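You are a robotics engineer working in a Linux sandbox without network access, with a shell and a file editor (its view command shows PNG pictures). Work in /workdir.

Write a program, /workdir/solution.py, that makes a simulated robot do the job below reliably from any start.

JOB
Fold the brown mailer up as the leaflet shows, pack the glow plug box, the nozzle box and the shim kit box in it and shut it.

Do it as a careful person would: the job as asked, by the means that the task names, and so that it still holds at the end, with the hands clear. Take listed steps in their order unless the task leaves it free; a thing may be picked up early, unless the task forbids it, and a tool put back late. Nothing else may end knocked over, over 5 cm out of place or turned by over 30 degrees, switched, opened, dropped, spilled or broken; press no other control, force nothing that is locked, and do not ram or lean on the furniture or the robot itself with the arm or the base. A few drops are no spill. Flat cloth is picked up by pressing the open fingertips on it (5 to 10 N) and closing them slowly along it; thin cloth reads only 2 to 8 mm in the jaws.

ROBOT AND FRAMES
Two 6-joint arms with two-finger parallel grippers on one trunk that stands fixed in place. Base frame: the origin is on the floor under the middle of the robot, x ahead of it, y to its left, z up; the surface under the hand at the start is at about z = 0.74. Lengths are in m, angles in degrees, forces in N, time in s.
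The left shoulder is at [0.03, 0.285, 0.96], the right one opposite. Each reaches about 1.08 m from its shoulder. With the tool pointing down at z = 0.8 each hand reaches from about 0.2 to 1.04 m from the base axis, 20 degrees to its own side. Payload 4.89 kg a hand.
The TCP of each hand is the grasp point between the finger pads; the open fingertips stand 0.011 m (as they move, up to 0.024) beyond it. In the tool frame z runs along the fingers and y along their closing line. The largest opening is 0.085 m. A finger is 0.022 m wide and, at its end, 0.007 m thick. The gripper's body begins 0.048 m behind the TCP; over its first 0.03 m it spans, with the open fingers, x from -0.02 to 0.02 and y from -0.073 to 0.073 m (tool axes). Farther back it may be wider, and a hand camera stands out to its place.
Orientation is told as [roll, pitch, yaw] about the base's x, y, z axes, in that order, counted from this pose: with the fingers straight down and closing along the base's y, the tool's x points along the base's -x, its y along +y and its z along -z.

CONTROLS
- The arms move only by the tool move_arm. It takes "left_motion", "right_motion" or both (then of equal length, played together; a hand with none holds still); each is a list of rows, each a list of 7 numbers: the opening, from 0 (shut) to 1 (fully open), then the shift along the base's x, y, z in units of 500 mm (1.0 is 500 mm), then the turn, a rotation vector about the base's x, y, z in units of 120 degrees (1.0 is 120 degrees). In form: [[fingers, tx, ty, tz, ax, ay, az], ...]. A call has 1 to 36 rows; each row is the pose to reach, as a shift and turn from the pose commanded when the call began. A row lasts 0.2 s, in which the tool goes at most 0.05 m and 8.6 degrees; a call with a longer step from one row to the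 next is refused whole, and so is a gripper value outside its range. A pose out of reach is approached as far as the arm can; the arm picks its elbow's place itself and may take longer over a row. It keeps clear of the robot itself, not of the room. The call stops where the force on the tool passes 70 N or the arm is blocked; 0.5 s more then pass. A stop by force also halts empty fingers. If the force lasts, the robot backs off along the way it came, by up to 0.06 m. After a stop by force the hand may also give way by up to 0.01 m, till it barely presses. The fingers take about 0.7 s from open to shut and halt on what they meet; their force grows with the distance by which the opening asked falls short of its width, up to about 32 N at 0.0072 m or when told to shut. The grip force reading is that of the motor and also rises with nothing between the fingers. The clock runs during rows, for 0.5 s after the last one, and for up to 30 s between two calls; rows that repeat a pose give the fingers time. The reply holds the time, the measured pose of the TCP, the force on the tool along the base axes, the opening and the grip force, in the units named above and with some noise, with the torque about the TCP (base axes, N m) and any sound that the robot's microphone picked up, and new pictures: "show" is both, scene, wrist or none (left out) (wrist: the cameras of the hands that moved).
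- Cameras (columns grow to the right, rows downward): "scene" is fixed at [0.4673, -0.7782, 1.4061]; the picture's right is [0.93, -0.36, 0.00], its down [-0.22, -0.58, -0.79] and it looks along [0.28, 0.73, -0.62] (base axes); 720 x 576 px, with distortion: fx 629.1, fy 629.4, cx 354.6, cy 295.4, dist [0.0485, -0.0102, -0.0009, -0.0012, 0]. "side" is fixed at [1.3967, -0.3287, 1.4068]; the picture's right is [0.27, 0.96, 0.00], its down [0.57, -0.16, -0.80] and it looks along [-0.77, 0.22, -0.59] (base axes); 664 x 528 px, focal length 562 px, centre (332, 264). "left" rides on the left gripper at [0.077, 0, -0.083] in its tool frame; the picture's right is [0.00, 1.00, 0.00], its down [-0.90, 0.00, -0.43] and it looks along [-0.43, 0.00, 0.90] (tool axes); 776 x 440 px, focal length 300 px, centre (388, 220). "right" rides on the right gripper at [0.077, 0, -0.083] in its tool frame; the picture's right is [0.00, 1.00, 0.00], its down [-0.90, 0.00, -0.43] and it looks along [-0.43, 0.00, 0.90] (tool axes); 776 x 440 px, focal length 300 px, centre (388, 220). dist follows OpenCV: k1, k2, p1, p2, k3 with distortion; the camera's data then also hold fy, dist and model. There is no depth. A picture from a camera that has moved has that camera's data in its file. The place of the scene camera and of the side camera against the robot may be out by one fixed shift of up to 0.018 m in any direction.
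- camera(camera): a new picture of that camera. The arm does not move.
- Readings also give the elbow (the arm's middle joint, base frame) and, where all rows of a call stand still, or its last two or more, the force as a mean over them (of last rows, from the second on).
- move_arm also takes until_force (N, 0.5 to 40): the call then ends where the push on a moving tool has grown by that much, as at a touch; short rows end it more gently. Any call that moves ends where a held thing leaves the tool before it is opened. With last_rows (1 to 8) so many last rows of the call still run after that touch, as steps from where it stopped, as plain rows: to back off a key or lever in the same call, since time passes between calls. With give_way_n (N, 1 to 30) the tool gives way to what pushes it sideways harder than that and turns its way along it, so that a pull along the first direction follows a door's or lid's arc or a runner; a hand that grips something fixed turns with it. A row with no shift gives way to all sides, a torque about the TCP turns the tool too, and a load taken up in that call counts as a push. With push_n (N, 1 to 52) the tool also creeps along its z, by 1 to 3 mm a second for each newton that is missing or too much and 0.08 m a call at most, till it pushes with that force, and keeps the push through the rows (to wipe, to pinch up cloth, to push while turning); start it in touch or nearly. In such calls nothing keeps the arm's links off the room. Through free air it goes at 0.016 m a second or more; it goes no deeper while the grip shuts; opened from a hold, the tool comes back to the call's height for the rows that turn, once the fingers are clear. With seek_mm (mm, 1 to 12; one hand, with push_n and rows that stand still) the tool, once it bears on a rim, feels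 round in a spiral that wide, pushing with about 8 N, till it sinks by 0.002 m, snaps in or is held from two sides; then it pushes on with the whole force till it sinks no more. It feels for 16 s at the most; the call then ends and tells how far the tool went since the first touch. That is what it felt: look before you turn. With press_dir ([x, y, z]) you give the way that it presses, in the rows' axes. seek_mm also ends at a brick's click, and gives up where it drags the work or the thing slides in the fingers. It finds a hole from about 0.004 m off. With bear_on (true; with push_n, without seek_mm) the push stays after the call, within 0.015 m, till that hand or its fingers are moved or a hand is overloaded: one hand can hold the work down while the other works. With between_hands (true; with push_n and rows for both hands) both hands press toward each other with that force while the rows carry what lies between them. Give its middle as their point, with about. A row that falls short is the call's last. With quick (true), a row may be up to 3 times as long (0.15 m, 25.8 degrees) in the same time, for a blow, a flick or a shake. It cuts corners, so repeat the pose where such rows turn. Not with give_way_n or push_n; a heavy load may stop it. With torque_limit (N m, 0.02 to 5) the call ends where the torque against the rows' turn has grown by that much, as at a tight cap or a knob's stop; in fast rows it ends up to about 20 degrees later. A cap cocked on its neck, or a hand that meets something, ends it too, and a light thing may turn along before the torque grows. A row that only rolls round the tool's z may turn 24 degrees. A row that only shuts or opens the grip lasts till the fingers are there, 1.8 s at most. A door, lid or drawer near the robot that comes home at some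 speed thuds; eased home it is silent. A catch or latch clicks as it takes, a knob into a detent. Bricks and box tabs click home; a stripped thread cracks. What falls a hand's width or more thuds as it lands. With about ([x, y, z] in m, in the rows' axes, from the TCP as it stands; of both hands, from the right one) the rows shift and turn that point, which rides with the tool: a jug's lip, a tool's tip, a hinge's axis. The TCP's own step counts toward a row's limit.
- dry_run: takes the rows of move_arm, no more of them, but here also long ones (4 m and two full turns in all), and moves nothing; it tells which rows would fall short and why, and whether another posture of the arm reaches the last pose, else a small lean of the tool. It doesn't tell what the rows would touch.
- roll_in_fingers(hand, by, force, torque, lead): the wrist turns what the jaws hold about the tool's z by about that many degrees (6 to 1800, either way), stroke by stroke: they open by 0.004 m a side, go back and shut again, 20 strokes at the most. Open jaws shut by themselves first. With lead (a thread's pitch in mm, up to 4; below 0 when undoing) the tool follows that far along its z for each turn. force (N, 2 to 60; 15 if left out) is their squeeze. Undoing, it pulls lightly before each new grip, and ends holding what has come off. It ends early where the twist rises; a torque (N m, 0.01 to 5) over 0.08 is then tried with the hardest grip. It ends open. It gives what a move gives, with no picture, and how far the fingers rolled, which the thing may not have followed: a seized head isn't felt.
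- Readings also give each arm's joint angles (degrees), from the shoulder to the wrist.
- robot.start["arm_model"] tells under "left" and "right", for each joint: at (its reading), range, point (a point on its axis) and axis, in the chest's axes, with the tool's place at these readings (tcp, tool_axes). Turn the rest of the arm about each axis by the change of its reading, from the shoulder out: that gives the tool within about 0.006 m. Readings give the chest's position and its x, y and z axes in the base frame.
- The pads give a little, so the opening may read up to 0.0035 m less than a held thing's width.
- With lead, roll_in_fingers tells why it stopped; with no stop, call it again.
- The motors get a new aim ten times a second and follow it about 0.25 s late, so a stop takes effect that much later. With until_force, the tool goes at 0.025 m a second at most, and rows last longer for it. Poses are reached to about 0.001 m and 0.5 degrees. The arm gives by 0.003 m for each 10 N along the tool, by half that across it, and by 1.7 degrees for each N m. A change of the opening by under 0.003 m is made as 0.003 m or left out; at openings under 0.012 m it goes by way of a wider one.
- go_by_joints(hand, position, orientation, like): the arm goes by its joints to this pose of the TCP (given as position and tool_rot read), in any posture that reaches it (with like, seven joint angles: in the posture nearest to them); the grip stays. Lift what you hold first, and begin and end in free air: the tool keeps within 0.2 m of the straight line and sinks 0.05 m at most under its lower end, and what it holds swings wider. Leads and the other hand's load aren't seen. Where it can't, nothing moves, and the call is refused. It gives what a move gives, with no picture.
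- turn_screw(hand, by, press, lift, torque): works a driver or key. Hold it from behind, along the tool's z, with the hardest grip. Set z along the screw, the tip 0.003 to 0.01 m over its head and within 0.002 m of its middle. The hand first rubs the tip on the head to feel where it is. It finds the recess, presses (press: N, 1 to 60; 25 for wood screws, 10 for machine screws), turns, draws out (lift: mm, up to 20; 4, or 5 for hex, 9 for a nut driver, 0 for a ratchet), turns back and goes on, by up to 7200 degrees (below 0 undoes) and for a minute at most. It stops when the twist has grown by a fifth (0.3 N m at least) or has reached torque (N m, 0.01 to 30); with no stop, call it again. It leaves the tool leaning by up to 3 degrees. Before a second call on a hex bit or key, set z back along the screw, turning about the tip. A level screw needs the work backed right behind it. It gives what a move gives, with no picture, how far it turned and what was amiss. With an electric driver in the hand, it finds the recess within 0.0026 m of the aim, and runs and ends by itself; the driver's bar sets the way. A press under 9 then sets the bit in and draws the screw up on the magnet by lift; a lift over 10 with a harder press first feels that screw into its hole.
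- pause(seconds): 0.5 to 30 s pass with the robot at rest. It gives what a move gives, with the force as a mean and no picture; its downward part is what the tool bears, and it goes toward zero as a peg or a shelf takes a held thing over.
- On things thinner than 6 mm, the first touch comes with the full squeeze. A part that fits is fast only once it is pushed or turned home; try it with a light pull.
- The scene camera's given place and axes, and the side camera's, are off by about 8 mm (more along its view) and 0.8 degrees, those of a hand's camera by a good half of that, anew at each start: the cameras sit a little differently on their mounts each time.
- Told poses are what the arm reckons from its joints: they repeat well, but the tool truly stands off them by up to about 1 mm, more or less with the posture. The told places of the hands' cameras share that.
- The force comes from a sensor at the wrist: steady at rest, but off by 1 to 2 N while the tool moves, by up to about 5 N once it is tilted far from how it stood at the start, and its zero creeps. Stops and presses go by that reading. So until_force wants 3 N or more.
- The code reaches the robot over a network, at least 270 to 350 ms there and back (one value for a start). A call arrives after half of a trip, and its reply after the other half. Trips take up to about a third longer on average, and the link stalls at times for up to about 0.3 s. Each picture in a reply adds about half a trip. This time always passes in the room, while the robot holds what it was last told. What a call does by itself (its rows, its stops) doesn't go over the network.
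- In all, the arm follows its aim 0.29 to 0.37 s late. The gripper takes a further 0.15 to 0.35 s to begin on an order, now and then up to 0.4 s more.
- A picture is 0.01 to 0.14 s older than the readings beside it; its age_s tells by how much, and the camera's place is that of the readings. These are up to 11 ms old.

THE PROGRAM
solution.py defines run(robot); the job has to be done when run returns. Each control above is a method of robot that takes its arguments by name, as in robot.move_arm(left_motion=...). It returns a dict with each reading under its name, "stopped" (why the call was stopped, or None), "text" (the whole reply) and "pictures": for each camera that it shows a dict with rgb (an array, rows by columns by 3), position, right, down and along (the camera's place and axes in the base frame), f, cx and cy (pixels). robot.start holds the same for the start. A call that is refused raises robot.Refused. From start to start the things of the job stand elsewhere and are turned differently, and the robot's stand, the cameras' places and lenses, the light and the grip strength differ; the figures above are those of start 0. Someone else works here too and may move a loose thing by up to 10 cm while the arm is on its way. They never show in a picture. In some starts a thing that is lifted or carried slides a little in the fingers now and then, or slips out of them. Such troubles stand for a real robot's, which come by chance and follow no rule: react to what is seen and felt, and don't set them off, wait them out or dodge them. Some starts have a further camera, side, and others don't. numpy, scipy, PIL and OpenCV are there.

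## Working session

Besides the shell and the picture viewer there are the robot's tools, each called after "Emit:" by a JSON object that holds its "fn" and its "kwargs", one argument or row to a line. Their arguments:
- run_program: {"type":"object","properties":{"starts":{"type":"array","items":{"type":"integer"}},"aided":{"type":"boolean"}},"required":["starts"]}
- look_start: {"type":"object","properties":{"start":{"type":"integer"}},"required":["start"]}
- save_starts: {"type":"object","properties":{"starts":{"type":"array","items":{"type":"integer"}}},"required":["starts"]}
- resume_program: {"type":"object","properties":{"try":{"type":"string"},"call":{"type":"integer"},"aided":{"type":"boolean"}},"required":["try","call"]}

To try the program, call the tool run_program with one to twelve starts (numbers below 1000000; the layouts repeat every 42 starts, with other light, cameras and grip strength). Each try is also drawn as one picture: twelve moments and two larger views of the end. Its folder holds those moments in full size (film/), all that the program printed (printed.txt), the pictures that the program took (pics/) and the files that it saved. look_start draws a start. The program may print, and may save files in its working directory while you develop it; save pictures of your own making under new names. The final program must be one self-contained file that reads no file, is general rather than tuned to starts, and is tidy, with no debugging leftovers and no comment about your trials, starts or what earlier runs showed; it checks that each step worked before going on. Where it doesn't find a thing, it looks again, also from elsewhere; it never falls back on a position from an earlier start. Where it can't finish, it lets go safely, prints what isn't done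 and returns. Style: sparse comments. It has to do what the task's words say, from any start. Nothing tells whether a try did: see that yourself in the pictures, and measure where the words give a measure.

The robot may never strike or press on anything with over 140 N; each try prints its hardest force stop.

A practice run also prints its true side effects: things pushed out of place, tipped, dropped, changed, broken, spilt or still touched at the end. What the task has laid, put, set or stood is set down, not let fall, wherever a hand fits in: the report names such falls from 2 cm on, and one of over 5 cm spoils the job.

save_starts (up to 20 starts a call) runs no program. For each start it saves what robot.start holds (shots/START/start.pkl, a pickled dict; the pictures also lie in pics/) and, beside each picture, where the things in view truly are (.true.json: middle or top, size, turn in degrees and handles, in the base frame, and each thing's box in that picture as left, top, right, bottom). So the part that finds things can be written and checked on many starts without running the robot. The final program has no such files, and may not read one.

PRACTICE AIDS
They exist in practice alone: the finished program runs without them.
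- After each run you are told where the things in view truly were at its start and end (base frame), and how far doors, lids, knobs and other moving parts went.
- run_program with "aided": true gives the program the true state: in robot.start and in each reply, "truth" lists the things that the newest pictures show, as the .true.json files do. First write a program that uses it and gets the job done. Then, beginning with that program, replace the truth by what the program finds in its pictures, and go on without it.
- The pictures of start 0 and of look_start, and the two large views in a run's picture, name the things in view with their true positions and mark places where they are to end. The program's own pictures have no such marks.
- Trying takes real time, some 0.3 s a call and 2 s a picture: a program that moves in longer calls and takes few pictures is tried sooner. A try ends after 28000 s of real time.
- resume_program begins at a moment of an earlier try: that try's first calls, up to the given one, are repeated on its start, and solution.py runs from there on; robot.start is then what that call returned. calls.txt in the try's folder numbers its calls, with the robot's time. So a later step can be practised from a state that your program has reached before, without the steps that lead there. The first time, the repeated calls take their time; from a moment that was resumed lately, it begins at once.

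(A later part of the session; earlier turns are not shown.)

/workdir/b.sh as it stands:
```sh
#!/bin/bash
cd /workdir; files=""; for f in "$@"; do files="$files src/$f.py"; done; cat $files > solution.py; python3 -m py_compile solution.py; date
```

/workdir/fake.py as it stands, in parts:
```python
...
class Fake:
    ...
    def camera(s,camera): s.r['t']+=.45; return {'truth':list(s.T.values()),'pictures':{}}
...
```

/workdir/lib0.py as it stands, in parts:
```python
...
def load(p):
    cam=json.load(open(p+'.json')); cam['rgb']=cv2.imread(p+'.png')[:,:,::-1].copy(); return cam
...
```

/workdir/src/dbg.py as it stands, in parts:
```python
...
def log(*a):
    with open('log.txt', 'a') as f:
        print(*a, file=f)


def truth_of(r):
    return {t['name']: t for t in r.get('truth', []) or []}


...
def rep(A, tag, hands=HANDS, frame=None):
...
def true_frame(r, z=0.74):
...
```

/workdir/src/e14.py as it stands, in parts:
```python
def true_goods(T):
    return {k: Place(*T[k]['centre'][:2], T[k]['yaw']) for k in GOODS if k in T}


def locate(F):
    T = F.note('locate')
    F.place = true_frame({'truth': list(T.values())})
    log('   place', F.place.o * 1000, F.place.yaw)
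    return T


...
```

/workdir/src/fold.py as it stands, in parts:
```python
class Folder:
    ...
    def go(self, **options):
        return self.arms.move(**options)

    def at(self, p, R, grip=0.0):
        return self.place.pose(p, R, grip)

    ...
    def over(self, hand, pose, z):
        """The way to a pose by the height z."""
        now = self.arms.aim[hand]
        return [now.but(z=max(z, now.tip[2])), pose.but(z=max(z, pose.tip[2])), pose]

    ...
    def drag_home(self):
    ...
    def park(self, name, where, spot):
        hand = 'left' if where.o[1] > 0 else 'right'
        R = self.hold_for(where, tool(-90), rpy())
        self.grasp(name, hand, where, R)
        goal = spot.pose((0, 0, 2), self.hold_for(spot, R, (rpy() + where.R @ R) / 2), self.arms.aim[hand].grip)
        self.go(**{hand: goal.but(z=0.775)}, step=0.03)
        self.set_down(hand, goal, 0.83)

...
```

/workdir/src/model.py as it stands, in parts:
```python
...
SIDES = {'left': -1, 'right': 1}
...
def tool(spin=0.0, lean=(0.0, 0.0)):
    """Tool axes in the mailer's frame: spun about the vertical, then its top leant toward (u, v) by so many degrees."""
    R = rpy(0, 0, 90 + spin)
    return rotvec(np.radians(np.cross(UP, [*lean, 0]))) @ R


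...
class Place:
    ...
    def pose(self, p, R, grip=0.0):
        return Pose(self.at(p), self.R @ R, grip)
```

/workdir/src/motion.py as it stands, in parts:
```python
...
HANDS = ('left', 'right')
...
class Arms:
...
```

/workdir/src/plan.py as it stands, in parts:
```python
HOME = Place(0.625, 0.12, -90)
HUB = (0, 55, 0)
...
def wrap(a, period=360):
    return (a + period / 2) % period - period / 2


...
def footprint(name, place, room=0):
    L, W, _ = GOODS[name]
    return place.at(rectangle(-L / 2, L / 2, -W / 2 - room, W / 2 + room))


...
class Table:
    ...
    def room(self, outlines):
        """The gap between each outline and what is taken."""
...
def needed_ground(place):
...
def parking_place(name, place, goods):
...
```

View /workdir/runs/032_start2/film.png

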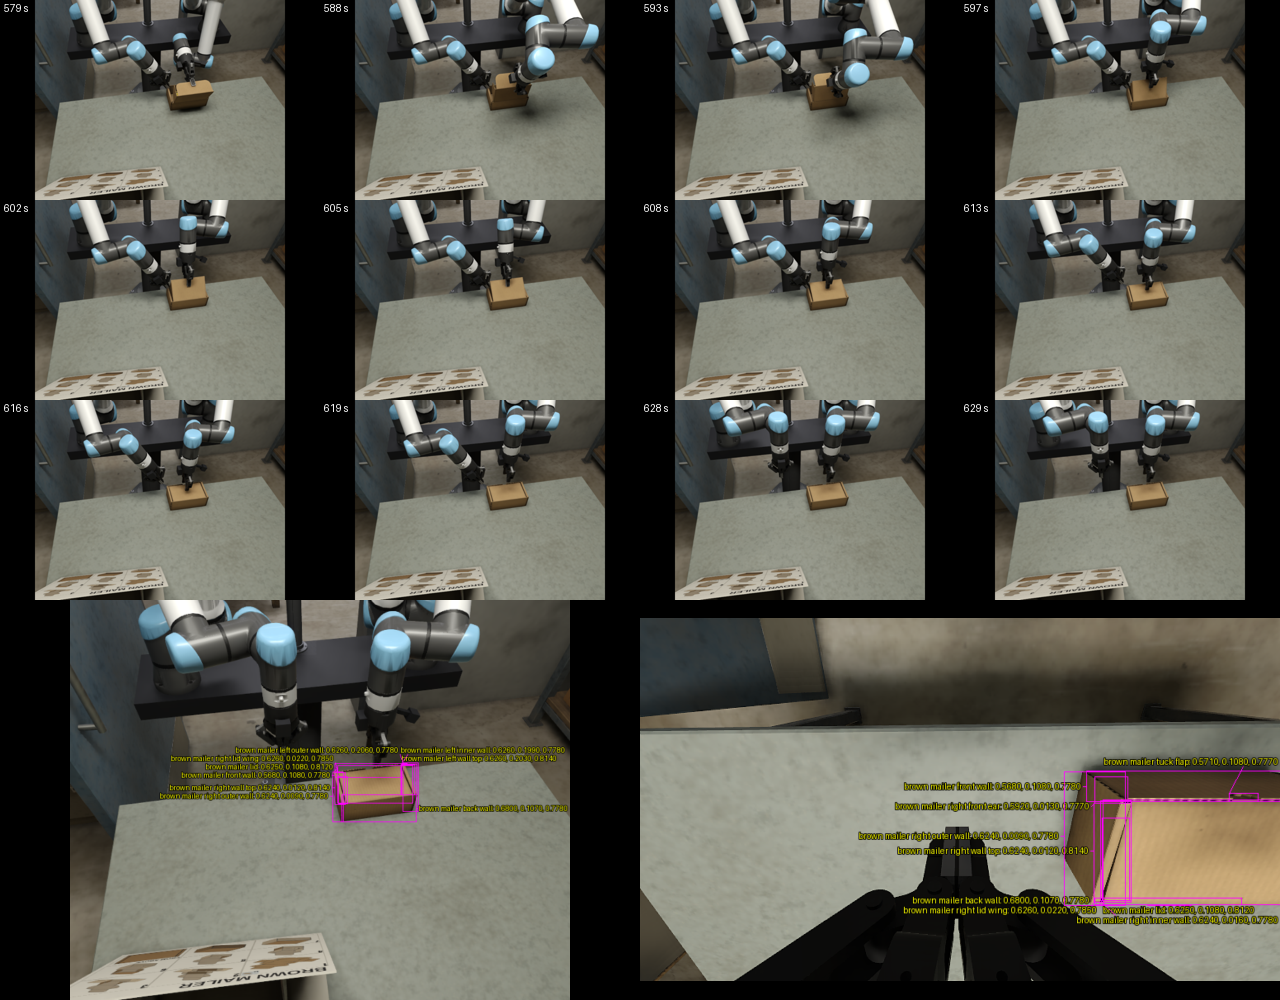

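```bash
cd /workdir && python3 -c "
from PIL import Image
o=Image.new('RGB',(6*258,7*146))
for s in range(42):
    o.paste(Image.open('shots/%d/pics/000_left.png'%s).resize((258,146),Image.LANCZOS),(s%6*258,s//6*146))
o.save('pics/a.png')
o=Image.new('RGB',(7*225,6*180))
for s in range(42):
    o.paste(Image.open('shots/%d/pics/000_scene.png'%s).resize((225,180),Image.LANCZOS),(s%7*225,s//7*180))
o.save('pics/b.png')"; cat lib0.py; cat shots/3/pics/000_left.json; cat shots/3/pics/000_scene.json
```

```text
import numpy as np, cv2, json
def project(cam,P):
    P=np.asarray(P,float)
    d=P-np.array(cam['position'])
    x=d@np.array(cam['right']);y=d@np.array(cam['down']);z=d@np.array(cam['along'])
    x=x/z;y=y/z
    if 'dist' in cam and cam['dist'] is not None:
        k1,k2,p1,p2,k3=cam['dist'];r2=x*x+y*y
        s=1+k1*r2+k2*r2*r2+k3*r2**3
        x,y=x*s+2*p1*x*y+p2*(r2+2*x*x),y*s+p1*(r2+2*y*y)+2*p2*x*y
    return np.stack([cam['f']*x+cam['cx'],cam.get('fy',cam['f'])*y+cam['cy']],-1)
def load(p):
    cam=json.load(open(p+'.json')); cam['rgb']=cv2.imread(p+'.png')[:,:,::-1].copy(); return cam
def rect(cam,c,yaw,ur,vr,res,z=0.743):
    a=np.radians(yaw);U=np.array([np.cos(a),np.sin(a)]);V=np.array([-np.sin(a),np.cos(a)])
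    u=np.arange(ur[0],ur[1],res);v=np.arange(vr[1],vr[0],-res)
    uu,vv=np.meshgrid(u,v)
    P=np.concatenate([np.array(c)+uu[...,None]*U+vv[...,None]*V,np.full(uu.shape+(1,),z)],-1)
    q=project(cam,P).astype(np.float32)
    return cv2.remap(cam['rgb'],q[...,0],q[...,1],cv2.INTER_CUBIC)
{"position": [0.5607, 0.1786, 1.1319], "right": [0.0018, 1.0, -0.0005], "down": [0.9026, -0.0014, 0.4304], "along": [0.4304, -0.0012, -0.9026], "f": 300.1, "cx": 388.0, "cy": 220.0, "age_s": 0.028}{"position": [1.2125, 0.5434, 1.4673], "right": [-0.7069, 0.7073, 0.0], "down": [0.4715, 0.4712, -0.7455], "along": [-0.5273, -0.527, -0.6665], "f": 604.7, "cx": 354.6, "cy": 295.4, "fy": 605.0, "dist": [0.0485, -0.0102, -0.0009, -0.0012, 0], "model": "radial", "age_s": 0.063}
```

View /workdir/pics/a.png

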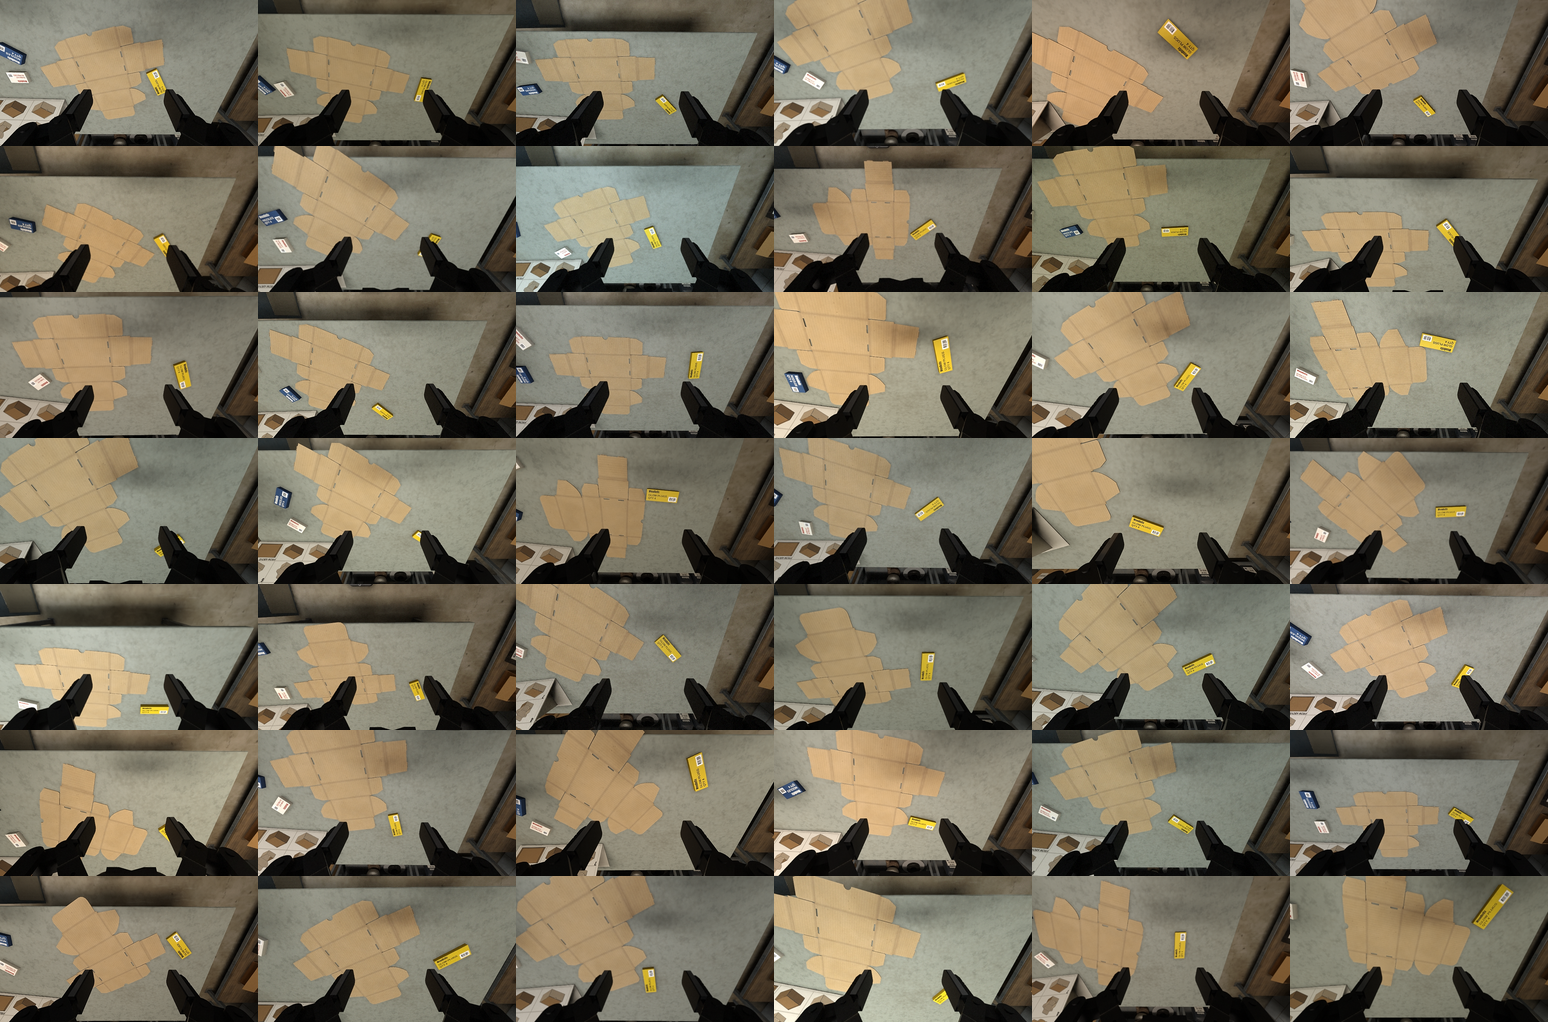

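View /workdir/pics/b.png

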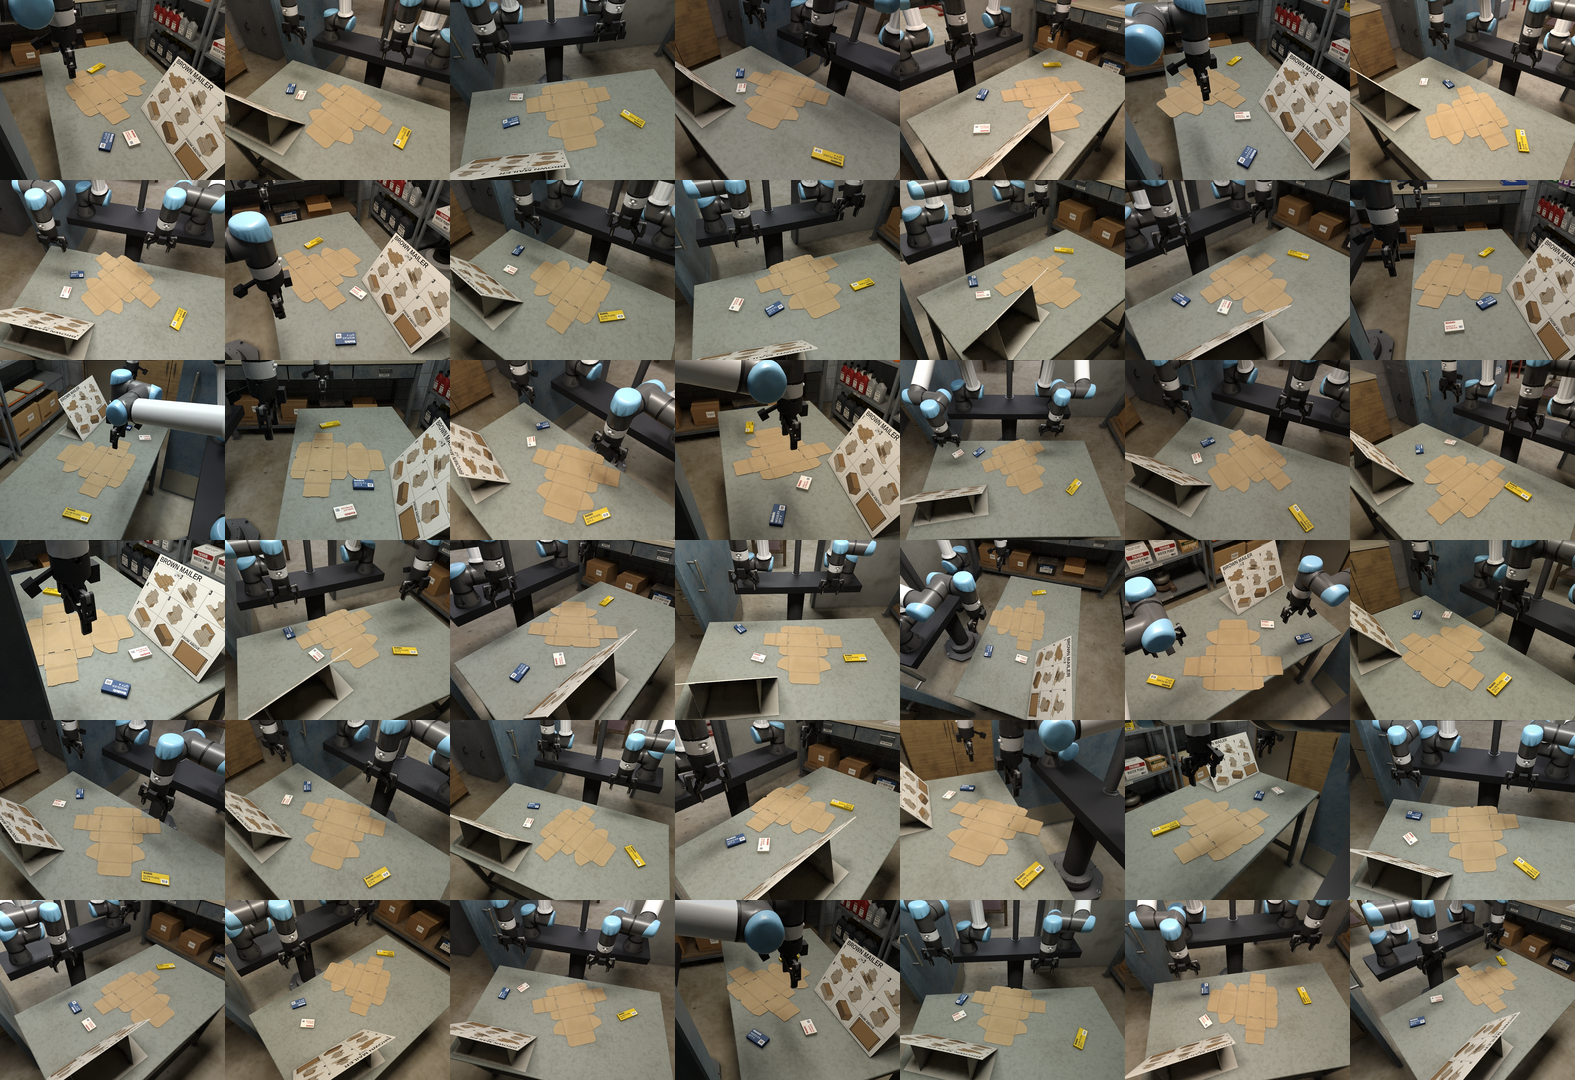

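```bash
cd /workdir && head -22 runs/027_start7/log.txt | cut -c1-230; echo; head -24 runs/027_start25/log.txt | cut -c1-230; echo; head -14 runs/027_start2/log.txt | cut -c1-230; python3 -c "
import json
T=json.load(open('all_truth.json'))
print({k:(t['brown mailer']['centre'],t['brown mailer']['yaw']) for k,t in T.items()})
print(T['0']['brown mailer'],T['0']['nozzle box'],T['0']['brown mailer front wall'])
"
```

```text
glow plug box grip 12 t=8 L[-391.3  -10.8    2. ] F[ 0.6 -1.1  1. ] w45.6
     || 
down t=15 L[-477.1  -61.5    2.1] F[-0.1 -0.1 -0.2] w45.6
     || 
pressed t=24 L[-100.2  -30.2    2.3] F[ 0.9 -2.5 11.2] w0.0 R[100.8  29.6   2.5] F[ 2.2 -1.8 12.9] w0.0
   EVENT t=26 L[592.3 194.7 743.2] F[-0.1 -1.1  0.7] w0.0 R[533.3  -7.5 743.5] F[ 0.  -1.1  2.4] w0.0 STOP:row 9 (right hand): the force on the tool passed its limit  stops so far: 1, the hardest at 70 N
dragged t=26 L[-74.7 -32.7   3.2] F[ 1.1 -0.1  0.7] w0.0 R[127.5 -91.7   3.5] F[ 1.1 -0.   2.4] w0.0 STOP:row 9 (right hand): the force on the tool passed its limit  stops so far: 1, the hardest at 70 N
stroke t=29 L[-100.5  -29.6   90.3] F[ 0.8 -0.7 -0.4] w0.0 R[100.4  29.9  90.8] F[0.3 0.1 0.2] w0.0 stops so far: 1, the hardest at 70 N
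     ||  | M [0.567, 0.089, 0.742] -123 t0
locate t=35 L[-229.2  -70.1  149.9] F[-0.2 -0.3  0.1] w0.0 R[229.7 -69.9 150.5] F[-0.3 -0.2 -0.1] w0.0 stops so far: 1, the hardest at 70 N
     ||  | M [0.567, 0.089, 0.742] -123 t0
   place [567.  89. 740.] -123.36636600105953
   settle left [ 0.1 -1.2 -0.5]
   settle left [-0.   1.   1.1]
   settle right [-0.5  0.3  1.1]
preload t=56 L[-24.4  27.8   4.3] F[-5.8  3.3 39.3] w0.0 R[  35.4 -139.7    0.1] F[  3.8 -13.8   7.8] w0.0 stops so far: 1, the hardest at 70 N
pried t=62 L[-24.4  28.1   4.3] F[-5.6  3.7 38.9] w0.0 R[  35.9 -118.7   51.4] F[  3.6 -14.2   8.3] w0.0 stops so far: 1, the hardest at 70 N
   settle right [ 2.3 -1.7  0.5]
crease t=77 R[45.1 -8.8 35.1] F[  2.5 -10.6   7.9] w0.0 stops so far: 1, the hardest at 70 N
crease t=79 R[44.8 -5.  29.4] F[ 1.3 -7.2  5.9] w0.0 stops so far: 1, the hardest at 70 N
creased t=79 L[-24.2  28.1   4.3] F[-4.9  3.7 39.6] w0.0 R[44.8 -5.  29.4] F[ 1.3 -7.2  5.9] w0.0 stops so far: 1, the hardest at 70 N
     || F=155 Lfe=-59 Rfe=-59 | M [0.568, 0.088, 0.741] -123 t0

glow plug box grip 10 t=8 L[357.8 -56.8   1.4] F[0. 0. 1.] w45.7
     || 
down t=15 L[412.7 -43.6   1.6] F[ 0.4  0.4 -0.7] w45.7
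     || 
pressed t=23 L[ 66.3 -81.4   2.7] F[0.5 2.9 9.2] w0.0 R[-65.9  81.6   2.1] F[-0.4  1.4  8.1] w0.0
dragged t=31 L[ 63.1 -82.8   3. ] F[-5.1 -1.3  9.9] w0.0 R[-66.1  82.8   2. ] F[1.  2.9 8.6] w0.0
stroke t=33 L[ 66.1 -81.8  90. ] F[0.  0.4 0.1] w0.0 R[-66.1  81.7  90.4] F[-0.6 -0.4 -0.7] w0.0
     ||  | M [0.709, 0.185, 0.741] 164 t0
pressed t=39 L[-78.5 -69.9   3. ] F[ 3.7 -0.5 11.1] w0.0 R[78.4 69.9  2. ] F[1.1 0.9 8.7] w0.0
dragged t=45 L[-80.7 -67.5   2.7] F[-4.9  3.7 11. ] w0.0 R[78.2 69.2  2.1] F[ 1.4 -3.1  9.3] w0.0
stroke t=47 L[-78.8 -70.1  89.3] F[-0.4  0.2  0.1] w0.0 R[78.4 69.2 89.5] F[-0.3  0.5 -0.6] w0.0
     ||  | M [0.655, 0.175, 0.742] -144 t0
locate t=53 L[-230.   -70.1  149.8] F[-0.3 -0.   0.2] w0.0 R[230.3 -69.6 150. ] F[-0.2  0.3  0.5] w0.0
     ||  | M [0.655, 0.175, 0.742] -144 t0
   place [655. 175. 740.] -144.05186750196708
   settle left [-135.9  184.7  121.8]
   settle left [-135.9  184.8  121.7]
   settle right [ 3.7  3.6 56.4]
   settle right [ 3.3  3.3 54.8]
preload t=71 L[ -19.  -208.2  110.9] F[-18.8   4.5 -64.8] w0.0 R[  30.4 -135.6   67.3] F[18.5 -5.6 65.5] w0.0
pried t=76 L[ -17.3 -202.4  135. ] F[-0.  -0.2 -0.1] w0.0 R[  37.7 -106.2   80.9] F[-0.5 -0.4 -0.1] w0.0
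   settle right [ 3.4 -7.2 68.3]
   settle right [ 3.4 -6.8 68.4]
preload t=85 L[ -17.4 -202.3  135. ] F[ 0.  -0.1  0. ] w0.0 R[ 38.  -97.6  61.6] F[-0.6 -0.1  0.2] w0.0

glow plug box grip 14 t=8 L[-313.8  198.3    2.5] F[-0.5 -0.9  3.7] w45.4
     || 
down t=15 L[-419.9  103.7    2.5] F[-0.5  1.2 -0.3] w45.4
     || 
pressed t=23 L[-104.8    1.1    2.1] F[-1.3 -1.2  7.5] w0.0 R[105.1  -1.1   2.9] F[ 0.8 -2.3 10.9] w0.0
dragged t=27 L[-103.7    0.5    2.2] F[ 1.5 -0.8  9.3] w0.0 R[106.5   0.3   2.6] F[ 4.1  2.2 10.3] w0.0
stroke t=29 L[-104.7    0.5   90. ] F[-0.8  0.6 -0.2] w0.0 R[105.   -1.6  89.8] F[ 0.2  0.4 -0.7] w0.0
     ||  | M [0.631, 0.11, 0.742] -90 t0
locate t=34 L[-229.4  -69.7  150.6] F[ 0.   0.7 -0.3] w0.0 R[230.1 -70.8 149.7] F[-0.1  0.2 -0.2] w0.0
     ||  | M [0.631, 0.11, 0.742] -90 t0
   place [631. 110. 740.] -90.0
   settle right [-1.1 -0.8  0.3]
preload t=51 L[-25.2  26.6   4. ] F[-2.7  6.8 40.1] w0.0 R[  34.9 -140.7   -1.6] F[  1.4 -13.4   4. ] w0.0
pried t=57 L[-25.2  26.6   4. ] F[-2.7  7.1 39.9] w0.0 R[  34.5 -118.    51.9] F[  2.5 -11.3   6.2] w0.0
{'0': ([0.674, 0.049, 0.741], -77.0), '1': ([0.641, 0.029, 0.741], -103.0), '2': ([0.675, -0.012, 0.741], -89.0), '3': ([0.586, -0.039, 0.741], -71.0), '4': ([0.747, 0.098, 0.741], -121.0), '5': ([0.655, 0.027, 0.741], 116.0), '6': ([0.733, 0.137, 0.741], -119.0), '7': ([0.562, 0.006, 0.741], -123.0), '8': ([0.699, 0.032, 0.741], -74.0), '9': ([0.646, 0.132, 0.741], 178.0), '10': ([0.618, 0.0, 0.741], -83.0), '11': ([0.712, -0.018, 0.741], -89.0), '12': ([0.649, -0.044, 0.741], -88.0), '13': ([0.647, -0.085, 0.741], -113.0), '14': ([0.658, 0.006, 0.741], -92.0), '15': ([0.673, 0.001, 0.741], -95.0), '16': ([0.579, 0.057, 0.741], -65.0), '17': ([0.719, -0.03, 0.741], 4.0), '18': ([0.572, 0.03, 0.741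], -66.0), '19': ([0.57, -0.003, 0.741], -121.0), '20': ([0.783, 0.11, 0.741], 175.0), '21': ([0.587, -0.062, 0.741], -107.0), '22': ([0.541, -0.016, 0.741], -79.0), '23': ([0.67, -0.114, 0.741], 39.0), '24': ([0.724, -0.038, 0.741], -95.0), '25': ([0.776, 0.025, 0.741], 96.0), '26': ([0.576, 0.003, 0.741], -122.0), '27': ([0.765, -0.07, 0.741], 98.0), '28': ([0.653, -0.006, 0.741], -54.0), '29': ([0.597, 0.011, 0.741], -68.0), '30': ([0.759, 0.03, 0.741], -17.0), '31': ([0.536, -0.019, 0.741], -82.0), '32': ([0.572, -0.068, 0.741], -40.0), '33': ([0.614, 0.075, 0.741], -100.0), '34': ([0.528, -0.053, 0.741], -76.0), '35': ([0.734, 0.018, 0.741], -89.0), '36': ([0.737, 0.095, 0.741], 120.0), '37': ([0.62, 0.019, 0.741], -65.0), '38': ([0.581, -0.004, 0.741], -65.0), '39': ([0.621, -0.112, 0.741], -105.0), '40': ([0.747, 0.02, 0.741], 164.0), '41': ([0.667, -0.039, 0.741], -12.0)}
{'name': 'brown mailer', 'centre': [0.674, 0.049, 0.741], 'size': [0.196, 0.113, 0.003], 'yaw': -77.0, 'tilt': 0, 'foot_top_z': [0.74, 0.743], 'box': [220, 141, 385, 248]} {'name': 'nozzle box', 'centre': [0.62, -0.288, 0.748], 'size': [0.085, 0.048, 0.017], 'yaw': -124.0, 'tilt': 0, 'foot_top_z': [0.74, 0.757], 'box': [0, 127, 81, 196]} {'name': 'brown mailer front wall', 'centre': [0.583, 0.029, 0.741], 'moves': 'turns', 'axis': [-0.22, 0.98, 0.0], 'pivot': [0.618, 0.037, 0.741], 'now': -0.0, 'shut_open': [90.0, 0.0], 'box': [195, 79, 362, 175]}
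```

```bash
cd /workdir && python3 -c "
from PIL import Image
import numpy as np
o=Image.new('RGB',(1500,900))
for k,(s,c) in enumerate(((15,(330,20,580,170)),(10,(250,0,500,150)),(4,(200,150,450,300)))):
    im=Image.open('shots/%d/pics/000_left.png'%s).crop(c)
    a=np.asarray(im).astype(float)+4
    r=np.log(a[...,0]/a[...,1]); r=np.clip((r-np.percentile(r,5))/0.35*255,0,255)
    o.paste(im.resize((500,300),Image.NEAREST),(0,k*300))
    o.paste(Image.fromarray(r.astype('uint8')).resize((500,300),Image.NEAREST),(500,k*300))
    r=np.log(a[...,0]/a[...,2]); r=np.clip((r-np.percentile(r,5))/0.7*255,0,255)
    o.paste(Image.fromarray(r.astype('uint8')).resize((500,300),Image.NEAREST),(1000,k*300))
o.save('pics/a.png')"
```

```text
(no output)
```

View /workdir/pics/a.png

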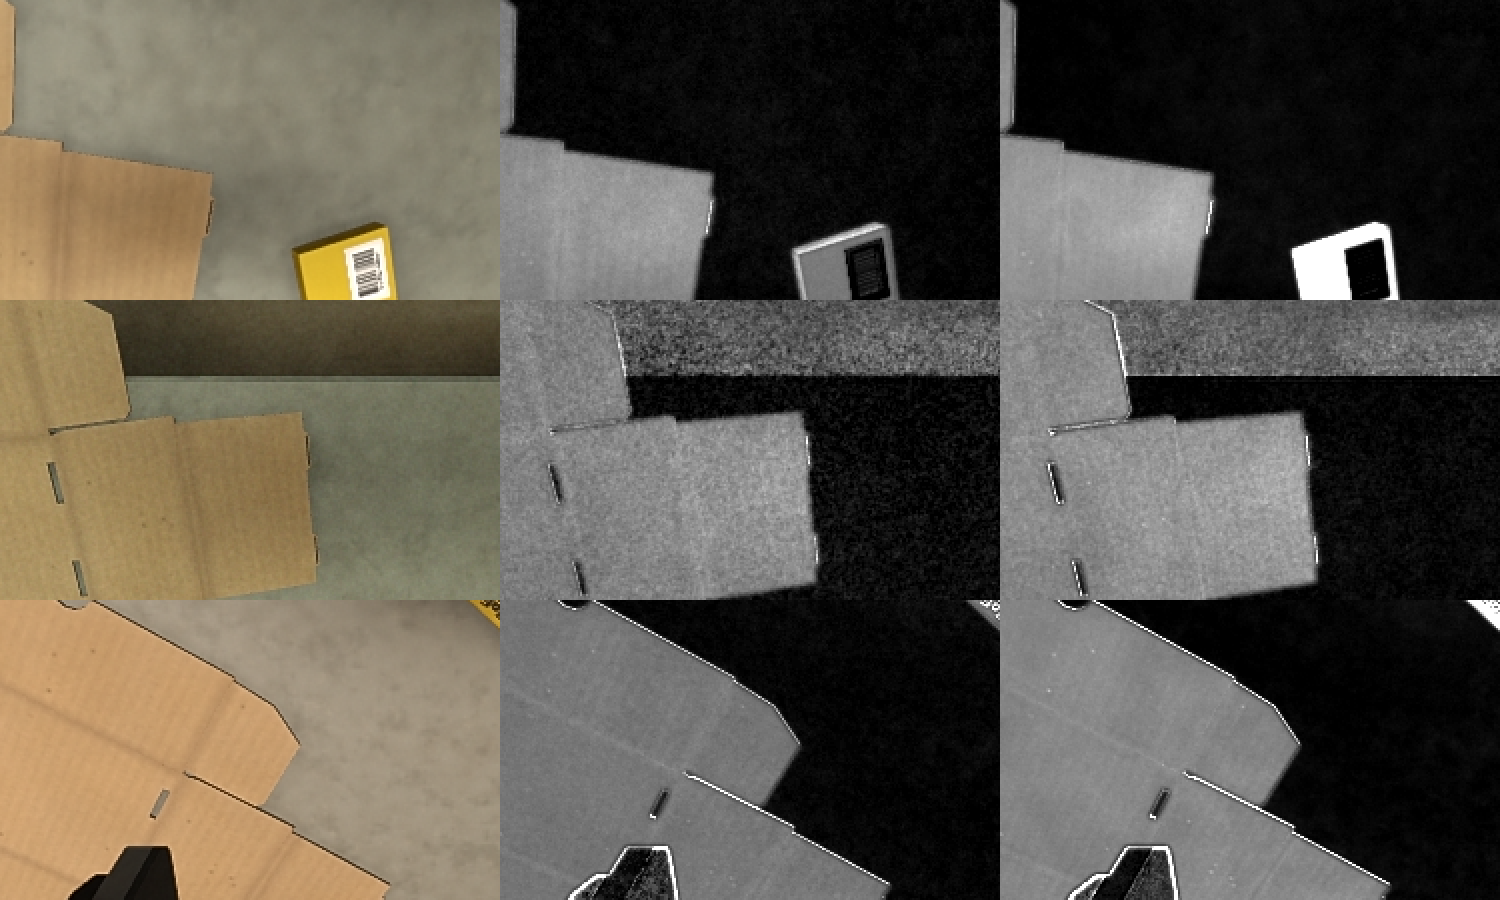

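```bash
cd /workdir && cat > src/r2.py <<'E'


def run(robot):
    import pickle
    F = Folder(Arms(robot), true_frame(robot.start))
    A = F.arms
    goods = true_goods(truth_of(robot.start))
    for name in goods:
        if needed_ground(F.place).room([footprint(name, goods[name])])[0] < 0.012:
            spot, _ = parking_place(name, F.place, goods)
            F.park(name, goods[name], spot)
    F.drag_home()
    locate(F)
    sign = 1
    for r, lean, z, da, spin, push in ((120, 8, -2, 4, 0, 0), (120, 8, -2, 1.5, 0, 0), (120, 0, -2, 4, 0, 0), (120, 8, -7, 4, 0, 0), (120, 8, 1, 4, 0, 0),
                                 (120, 20, -2, 4, 0, 0), (120, 8, -2, 4, 90, 0), (200, 8, -2, 4, 0, 0), (160, 8, -2, 4, 0, 0), (120, 8, 2, 4, 0, 8), (120, -8, -2, 4, 0, 0), (70, 8, -2, 4, 0, 0)):
        p0 = F.place
        c = np.array([0, 55 if r <= 120 else 20, 0.0])
        by = wrap(-90 + sign * 20 - p0.yaw)
        sign = -sign
        hub = p0.at(HUB)
        way = [Place(*(hub - Place(0, 0, p0.yaw + a).at(HUB))[:2], p0.yaw + a) for a in np.linspace(0, by, 2 + int(abs(by) / da))]

        def fingers(p, hand, z):
            s = SIDES[hand]
            return p.pose(c + [r * s, 0, z], tool(spin * s, (lean * s, 0)))

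        F.go(**{h: F.over(h, fingers(p0, h, 25), 0.78) for h in HANDS})
        F.go(**{h: [fingers(p0, h, k) for k in (8, z)] for h in HANDS}, step=0.006, hold=1)
        rep(A, 'pressed', frame=p0)
        F.go(**{h: [fingers(p, h, z) for p in way] for h in HANDS}, hold=1, **({'push_n': push} if push else {}))
        rep(A, 'dragged', frame=way[-1])
        F.go(**{h: [fingers(way[-1], h, k) for k in (8, 40)] for h in HANDS})
        T = {}
        for cam in ('scene', 'side'):
            T.update(truth_of(robot.camera(camera=cam)))
        F.place = true_frame({'truth': list(T.values())})
        log('RESULT', (r, lean, z, da, spin, push), 'asked %.1f got %.1f' % (by, wrap(F.place.yaw - p0.yaw)), 'hub shift', (F.place.at(HUB) - hub) * 1000)
E
./b.sh motion model plan dbg fold res e14 r2; python3 t4.py 2 | tail -30; rm -f log.txt
```

```text
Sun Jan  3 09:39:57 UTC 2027
time 139.60000000000016 calls 60
```

Emit:
{"fn": "run_program", "kwargs": {
  "starts": [2],
  "aided": true
}}

```text
start 2: the program ran to its end; ended at 147 s after 88 calls; force stops 0; side effects: none; picture: runs/033_start2/film.png
truly, at the start (base frame, m): brown mailer middle [0.675, -0.012, 0.741], turned -89.0 degrees; glow plug box middle [0.867, 0.306, 0.748], turned -140.0 degrees; brown mailer inside top [0.679, -0.012, 0.743], turned -89.0 degrees; nozzle box middle [0.775, -0.348, 0.748], turned -82.0 degrees; shim kit box middle [0.614, -0.314, 0.748], turned 80.0 degrees; brown mailer left front ear middle [0.581, 0.106, 0.741], turned to -0.0 degrees (shut 90.0, open 0.0); brown mailer left inner wall middle [0.67, 0.202, 0.741], turned to 0.0 degrees (shut 90.0, open 0.0); brown mailer left wall top middle [0.671, 0.163, 0.741], turned to 0.0 degrees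 (shut 90.0, open 0.0); brown mailer left outer wall middle [0.672, 0.123, 0.741], turned to -0.0 degrees (shut 90.0, open 0.0); brown mailer right inner wall middle [0.68, -0.226, 0.741], turned to 0.0 degrees (shut 90.0, open 0.0); brown mailer right wall top middle [0.679, -0.187, 0.741], turned to 0.0 degrees (shut 90.0, open 0.0); brown mailer front wall middle [0.582, -0.014, 0.741], turned to -0.0 degrees (shut 90.0, open 0.0); brown mailer right outer wall middle [0.678, -0.147, 0.741], turned to -0.0 degrees (shut 90.0, open 0.0); brown mailer left back ear middle [0.764, 0.11, 0.741], turned to 0.0 degrees (shut 90.0, open 0.0); brown mailer right front ear middle [0.586, -0.134, 0.741], turned to -0.0 degrees (shut 90.0, open 0.0); brown mailer right back ear middle [0.769, -0.13, 0.741], turned to 0.0 degrees (shut 90.0, open 0.0)
truly, at the end (base frame, m): brown mailer middle [0.637, 0.115, 0.742], turned -90.0 degrees; glow plug box middle [0.77, 0.409, 0.748], turned 180.0 degrees; brown mailer inside top [0.641, 0.115, 0.743], turned -90.0 degrees; nozzle box middle [0.775, -0.348, 0.748], turned -82.0 degrees; shim kit box middle [0.614, -0.314, 0.748], turned 80.0 degrees; brown mailer left back ear middle [0.729, 0.236, 0.742], turned to 0.1 degrees (shut 90.0, open 0.0); brown mailer back wall middle [0.73, 0.116, 0.742], turned to -0.0 degrees (shut 90.0, open 0.0); brown mailer right outer wall middle [0.638, -0.02, 0.742], turned to 0.0 degrees (shut 90.0, open 0.0); brown mailer right back ear middle [0.729, -0.005, 0.742], turned to 0.1 degrees (shut 90.0, open 0.0); brown mailer left outer wall middle [0.637, 0.25, 0.742], turned to 0.0 degrees (shut 90.0, open 0.0); brown mailer right wall top middle [0.638, -0.06, 0.742], turned to 0.3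 degrees (shut 90.0, open 0.0); brown mailer left lid wing middle [0.821, 0.23, 0.742], turned to 0.1 degrees (shut 90.0, open 0.0); brown mailer lid middle [0.822, 0.116, 0.742], turned to 0.0 degrees (shut 90.0, open 0.0); brown mailer right front ear middle [0.546, -0.005, 0.742], turned to 0.0 degrees (shut 90.0, open 0.0); brown mailer left wall top middle [0.637, 0.29, 0.742], turned to 0.3 degrees (shut 90.0, open 0.0); brown mailer front wall middle [0.545, 0.115, 0.742], turned to 0.0 degrees (shut 90.0, open 0.0)
truly, parts that move: brown mailer left front ear turns from 90 (shut) to 0 (open) degrees: -0 at the start, -0 to -0 on the way, 0 at the end; brown mailer left inner wall turns from 90 (shut) to 0 (open) degrees: 0 at the start, 0 to 0.3 on the way, 0.2 at the end; brown mailer left wall top turns from 90 (shut) to 0 (open) degrees: 0 at the start, -0.1 to 0.3 on the way, 0.3 at the end; brown mailer left outer wall turns from 90 (shut) to 0 (open) degrees: -0 at the start, -0 to -0 on the way, 0 at the end; brown mailer right inner wall turns from 90 (shut) to 0 (open) degrees: 0 at the start, 0 to 0.3 on the way, 0.1 at the end; brown mailer right wall top turns from 90 (shut) to 0 (open) degrees: 0 at the start, -0.1 to 0.4 on the way, 0.3 at the end; brown mailer front wall turns from 90 (shut) to 0 (open) degrees: -0 at the start, -0 to -0 on the way, 0 at the end; brown mailer right outer wall turns from 90 (shut) to 0 (open) degrees: -0 at the start, -0 to -0 on the way, 0 at the end
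```

```bash
cd /workdir; tail -36 runs/033_start2/log.txt | cut -c1-200
```

```text
pressed t=34 L[-120.1   54.6    2.3] F[-0.6 -1.9  8.4] w0.0 R[120.7  54.9   2.7] F[ 1.3 -2.1 10.3] w0.0
dragged t=37 L[-119.3   57.     2.2] F[0.4 4.8 8.7] w0.0 R[120.7  54.4   2.9] F[ 0.6 -4.7 10.2] w0.0
RESULT (120, 8, -2, 4, 0, 0) asked 20.1 got 16.7 hub shift [ 1.7 -0.2  0. ]
pressed t=42 L[-119.7   55.     2.5] F[-1.1 -0.7  9.8] w0.0 R[120.3  54.9   2.9] F[ 0.5 -2.1 10.2] w0.0
dragged t=49 L[-120.3   54.8    2.2] F[-1.3 -4.2 11.2] w0.0 R[119.9  57.3   2.8] F[0.9 4.  8.3] w0.0
RESULT (120, 8, -2, 1.5, 0, 0) asked -36.6 got -33.1 hub shift [1.  0.7 0. ]
pressed t=55 L[-120.2   55.1    2.2] F[-0.9 -1.6  7.5] w0.0 R[120.3  54.8   2.7] F[ 1.9 -1.8  9.8] w0.0
dragged t=58 L[-119.7   56.8    2. ] F[-1.   4.4  7.4] w0.0 R[119.7  54.6   2.4] F[-0.2 -3.5 10.9] w0.0
RESULT (120, 0, -2, 4, 0, 0) asked 36.5 got 29.1 hub shift [2.  0.6 0. ]
pressed t=64 L[-119.6   55.2    2.2] F[-1.8 -3.  19.8] w0.0 R[120.5  55.    2.6] F[ 1.  -4.9 19. ] w0.0
dragged t=68 L[-121.    54.1    2.2] F[-1.8 -7.3 19.1] w0.0 R[119.7  58.8   2.6] F[-0.2  7.5 16.4] w0.0
RESULT (120, 8, -7, 4, 0, 0) asked -32.6 got -29.1 hub shift [2.  0.4 0. ]
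pressed t=73 L[-120.4   55.2    2.7] F[ 0.2 -0.2  3.3] w0.0 R[120.1  55.2   3.2] F[ 1.1 -0.6  4.9] w0.0
dragged t=77 L[-120.2   55.4    2.4] F[-0.6  3.1  3.7] w0.0 R[120.8  54.5   2.8] F[ 0.3 -2.3  5.3] w0.0
RESULT (120, 8, 1, 4, 0, 0) asked 36.5 got 25.4 hub shift [0.6 0.2 0. ]
pressed t=83 L[-119.6   54.4    2.9] F[-1.8 -4.3 12. ] w0.0 R[120.4  55.1   3.6] F[ 1.6 -0.2 11.1] w0.0
dragged t=86 L[-121.    54.     2.9] F[-1.7 -5.  10.6] w0.0 R[120.5  57.4   3.4] F[ 1.5  5.  10.6] w0.0
RESULT (120, 20, -2, 4, 0, 0) asked -28.9 got -24.8 hub shift [ 1.6 -0.6  0. ]
pressed t=94 L[-119.9   54.9    3.1] F[ 0.4 -2.9 11.3] w0.0 R[120.7  54.8   3.8] F[ 1.8 -2.  12.9] w0.0
dragged t=97 L[-119.8   56.9    3.4] F[-0.4  3.6  9.3] w0.0 R[120.8  54.5   3.6] F[ 1.2 -4.9 12. ] w0.0
RESULT (120, 8, -2, 4, 90, 0) asked 35.9 got 35.9 hub shift [-1.2 -0.1  0. ]
pressed t=105 L[-200.3   20.1    2.2] F[-0.9 -1.9 10.4] w0.0 R[200.7  19.4   2.5] F[-0.  -2.4 10.7] w0.0
dragged t=108 L[-199.9   19.7    2.1] F[ 0.4 -4.6 10.9] w0.0 R[199.9  22.9   2.8] F[-1.2  4.7  9.7] w0.0
RESULT (200, 8, -2, 4, 0, 0) asked -40.0 got -34.4 hub shift [-0.4  1.5  0. ]
pressed t=114 L[-159.8   20.     2. ] F[ 0.5 -2.3  8.9] w0.0 R[160.   20.6   2.9] F[ 1.6 -1.7 10.7] w0.0
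dragged t=117 L[-159.8   21.8    2.4] F[-0.8  5.   8.3] w0.0 R[159.7  19.    2.6] F[-0.9 -4.6 10.8] w0.0
RESULT (160, 8, -2, 4, 0, 0) asked 34.4 got 29.7 hub shift [0.8 0.2 0. ]
pressed t=123 L[-119.9   54.9    2.6] F[-0.3  0.5  1.6] w0.0 R[120.5  54.7   3.2] F[ 0.  -0.3  3.2] w0.0
dragged t=126 L[-119.6   54.6    2. ] F[ 0.4 -3.2  8.5] w0.0 R[119.7  56.3   2.8] F[-0.1  3.1  6.3] w0.0
RESULT (120, 8, 2, 4, 0, 8) asked -35.2 got -27.9 hub shift [-0.4  1.5  0. ]
pressed t=132 L[-120.    55.3    2.2] F[-0.9 -2.9  8.4] w0.0 R[120.   54.    2.7] F[ 3.  -3.2 15. ] w0.0
dragged t=136 L[-119.3   57.4    1.9] F[-0.4  4.8  9.4] w0.0 R[118.   53.1   2.6] F[-0.8 -6.1 14.9] w0.0
RESULT (120, -8, -2, 4, 0, 0) asked 32.7 got 28.0 hub shift [1.4 0.6 0. ]
pressed t=142 L[-69.8  55.5   2.2] F[-1.  -1.8  8.7] w0.0 R[69.6 53.9  2.9] F[ 1.  -3.8 13.7] w0.0
dragged t=145 L[-70.3  53.6   1.8] F[-0.5 -6.2 13.2] w0.0 R[69.9 57.1  2.7] F[ 0.6  6.1 11.5] w0.0
RESULT (70, 8, -2, 4, 0, 0) asked -35.3 got -15.1 hub shift [-3.1  0.6  0. ]
```

```bash
cd /workdir
python3 - <<'E'
import pickle,numpy as np
P=[(pickle.load(open('shots/%d/start.pkl'%s,'rb'))) for s in range(46)]
for h in ('left','right'):
    a=np.array([p[h+'_position']+list(p[h+'_tool_rot']) if isinstance(p[h+'_position'],list) else np.r_[p[h+'_position'],p[h+'_tool_rot']] for p in P]); print(h,a.min(0),a.max(0))
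print(P[0].keys()); print(P[0]['pictures']['left'].keys()); print(P[0]['text'])
E
cat b.sh l.sh; df -h /workdir | tail -1; du -sh runs; nproc; free -g | head -2
```

```text
left [ 0.5066  0.0871  0.9734 -0.1    -0.1    -0.1   ] [0.7096 0.3301 1.0817 0.1    0.1    0.2   ]
right [ 0.4675 -0.4711  0.9737 -0.2    -0.2    -0.2   ] [ 0.7012 -0.189   1.0811  0.1     0.1     0.2   ]
dict_keys(['stopped', 'text', 't', 'left_position', 'left_tool_rot', 'left_contact_force', 'left_moment', 'left_width', 'left_finger_force', 'left_joint angles', 'left_elbow', 'right_position', 'right_tool_rot', 'right_contact_force', 'right_moment', 'right_width', 'right_finger_force', 'right_joint angles', 'right_elbow', 'chest position', 'chest axes', 'pictures', 'arm_model'])
dict_keys(['position', 'right', 'down', 'along', 'f', 'cx', 'cy', 'age_s', 'rgb'])
t: 0.0
left_position: [0.5984, 0.1638, 1.0389]
left_tool_rot: [0.0, -0.1, 0.0]
left_contact_force: [0.0, 0.0, 0.0]
left_moment: [0.0, 0.0, 0.0]
left_width: 0.0853
left_finger_force: 0.2
left_joint angles: [12.4, 13.5, 0.0, 90.1, 103.7, 90.0, 12.5]
left_elbow: [0.156, 0.3921, 1.3731]
right_position: [0.5256, -0.1949, 1.0688]
right_tool_rot: [0.0, 0.0, 0.0]
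right_contact_force: [0.0, 0.0, 0.0]
right_moment: [0.0, 0.0, 0.0]
right_width: 0.0853
right_finger_force: 0.1
right_joint angles: [10.8, 2.0, 0.0, 98.9, 100.9, 90.0, 10.8]
right_elbow: [0.073, -0.4098, 1.385]
chest position: [0.0001, 0.0001, 0.96]
chest axes: [[1.0, 0.0, 0.0], [0.0, 1.0, 0.0], [0.0, 0.0, 1.0]]
#!/bin/bash
cd /workdir; files=""; for f in "$@"; do files="$files src/$f.py"; done; cat $files > solution.py; python3 -m py_compile solution.py; date
#!/bin/bash
cd /workdir; d=$(ls -d runs/* | tail -${1:-1} | head -1); date; echo $d; cat $d/log.txt | cut -c1-${2:-260}
/dev/vda        252G  2.3G   79G   3% /
554M	runs
2
               total        used        free      shared  buff/cache   available
Mem:               3           0           3           0           0           3
```

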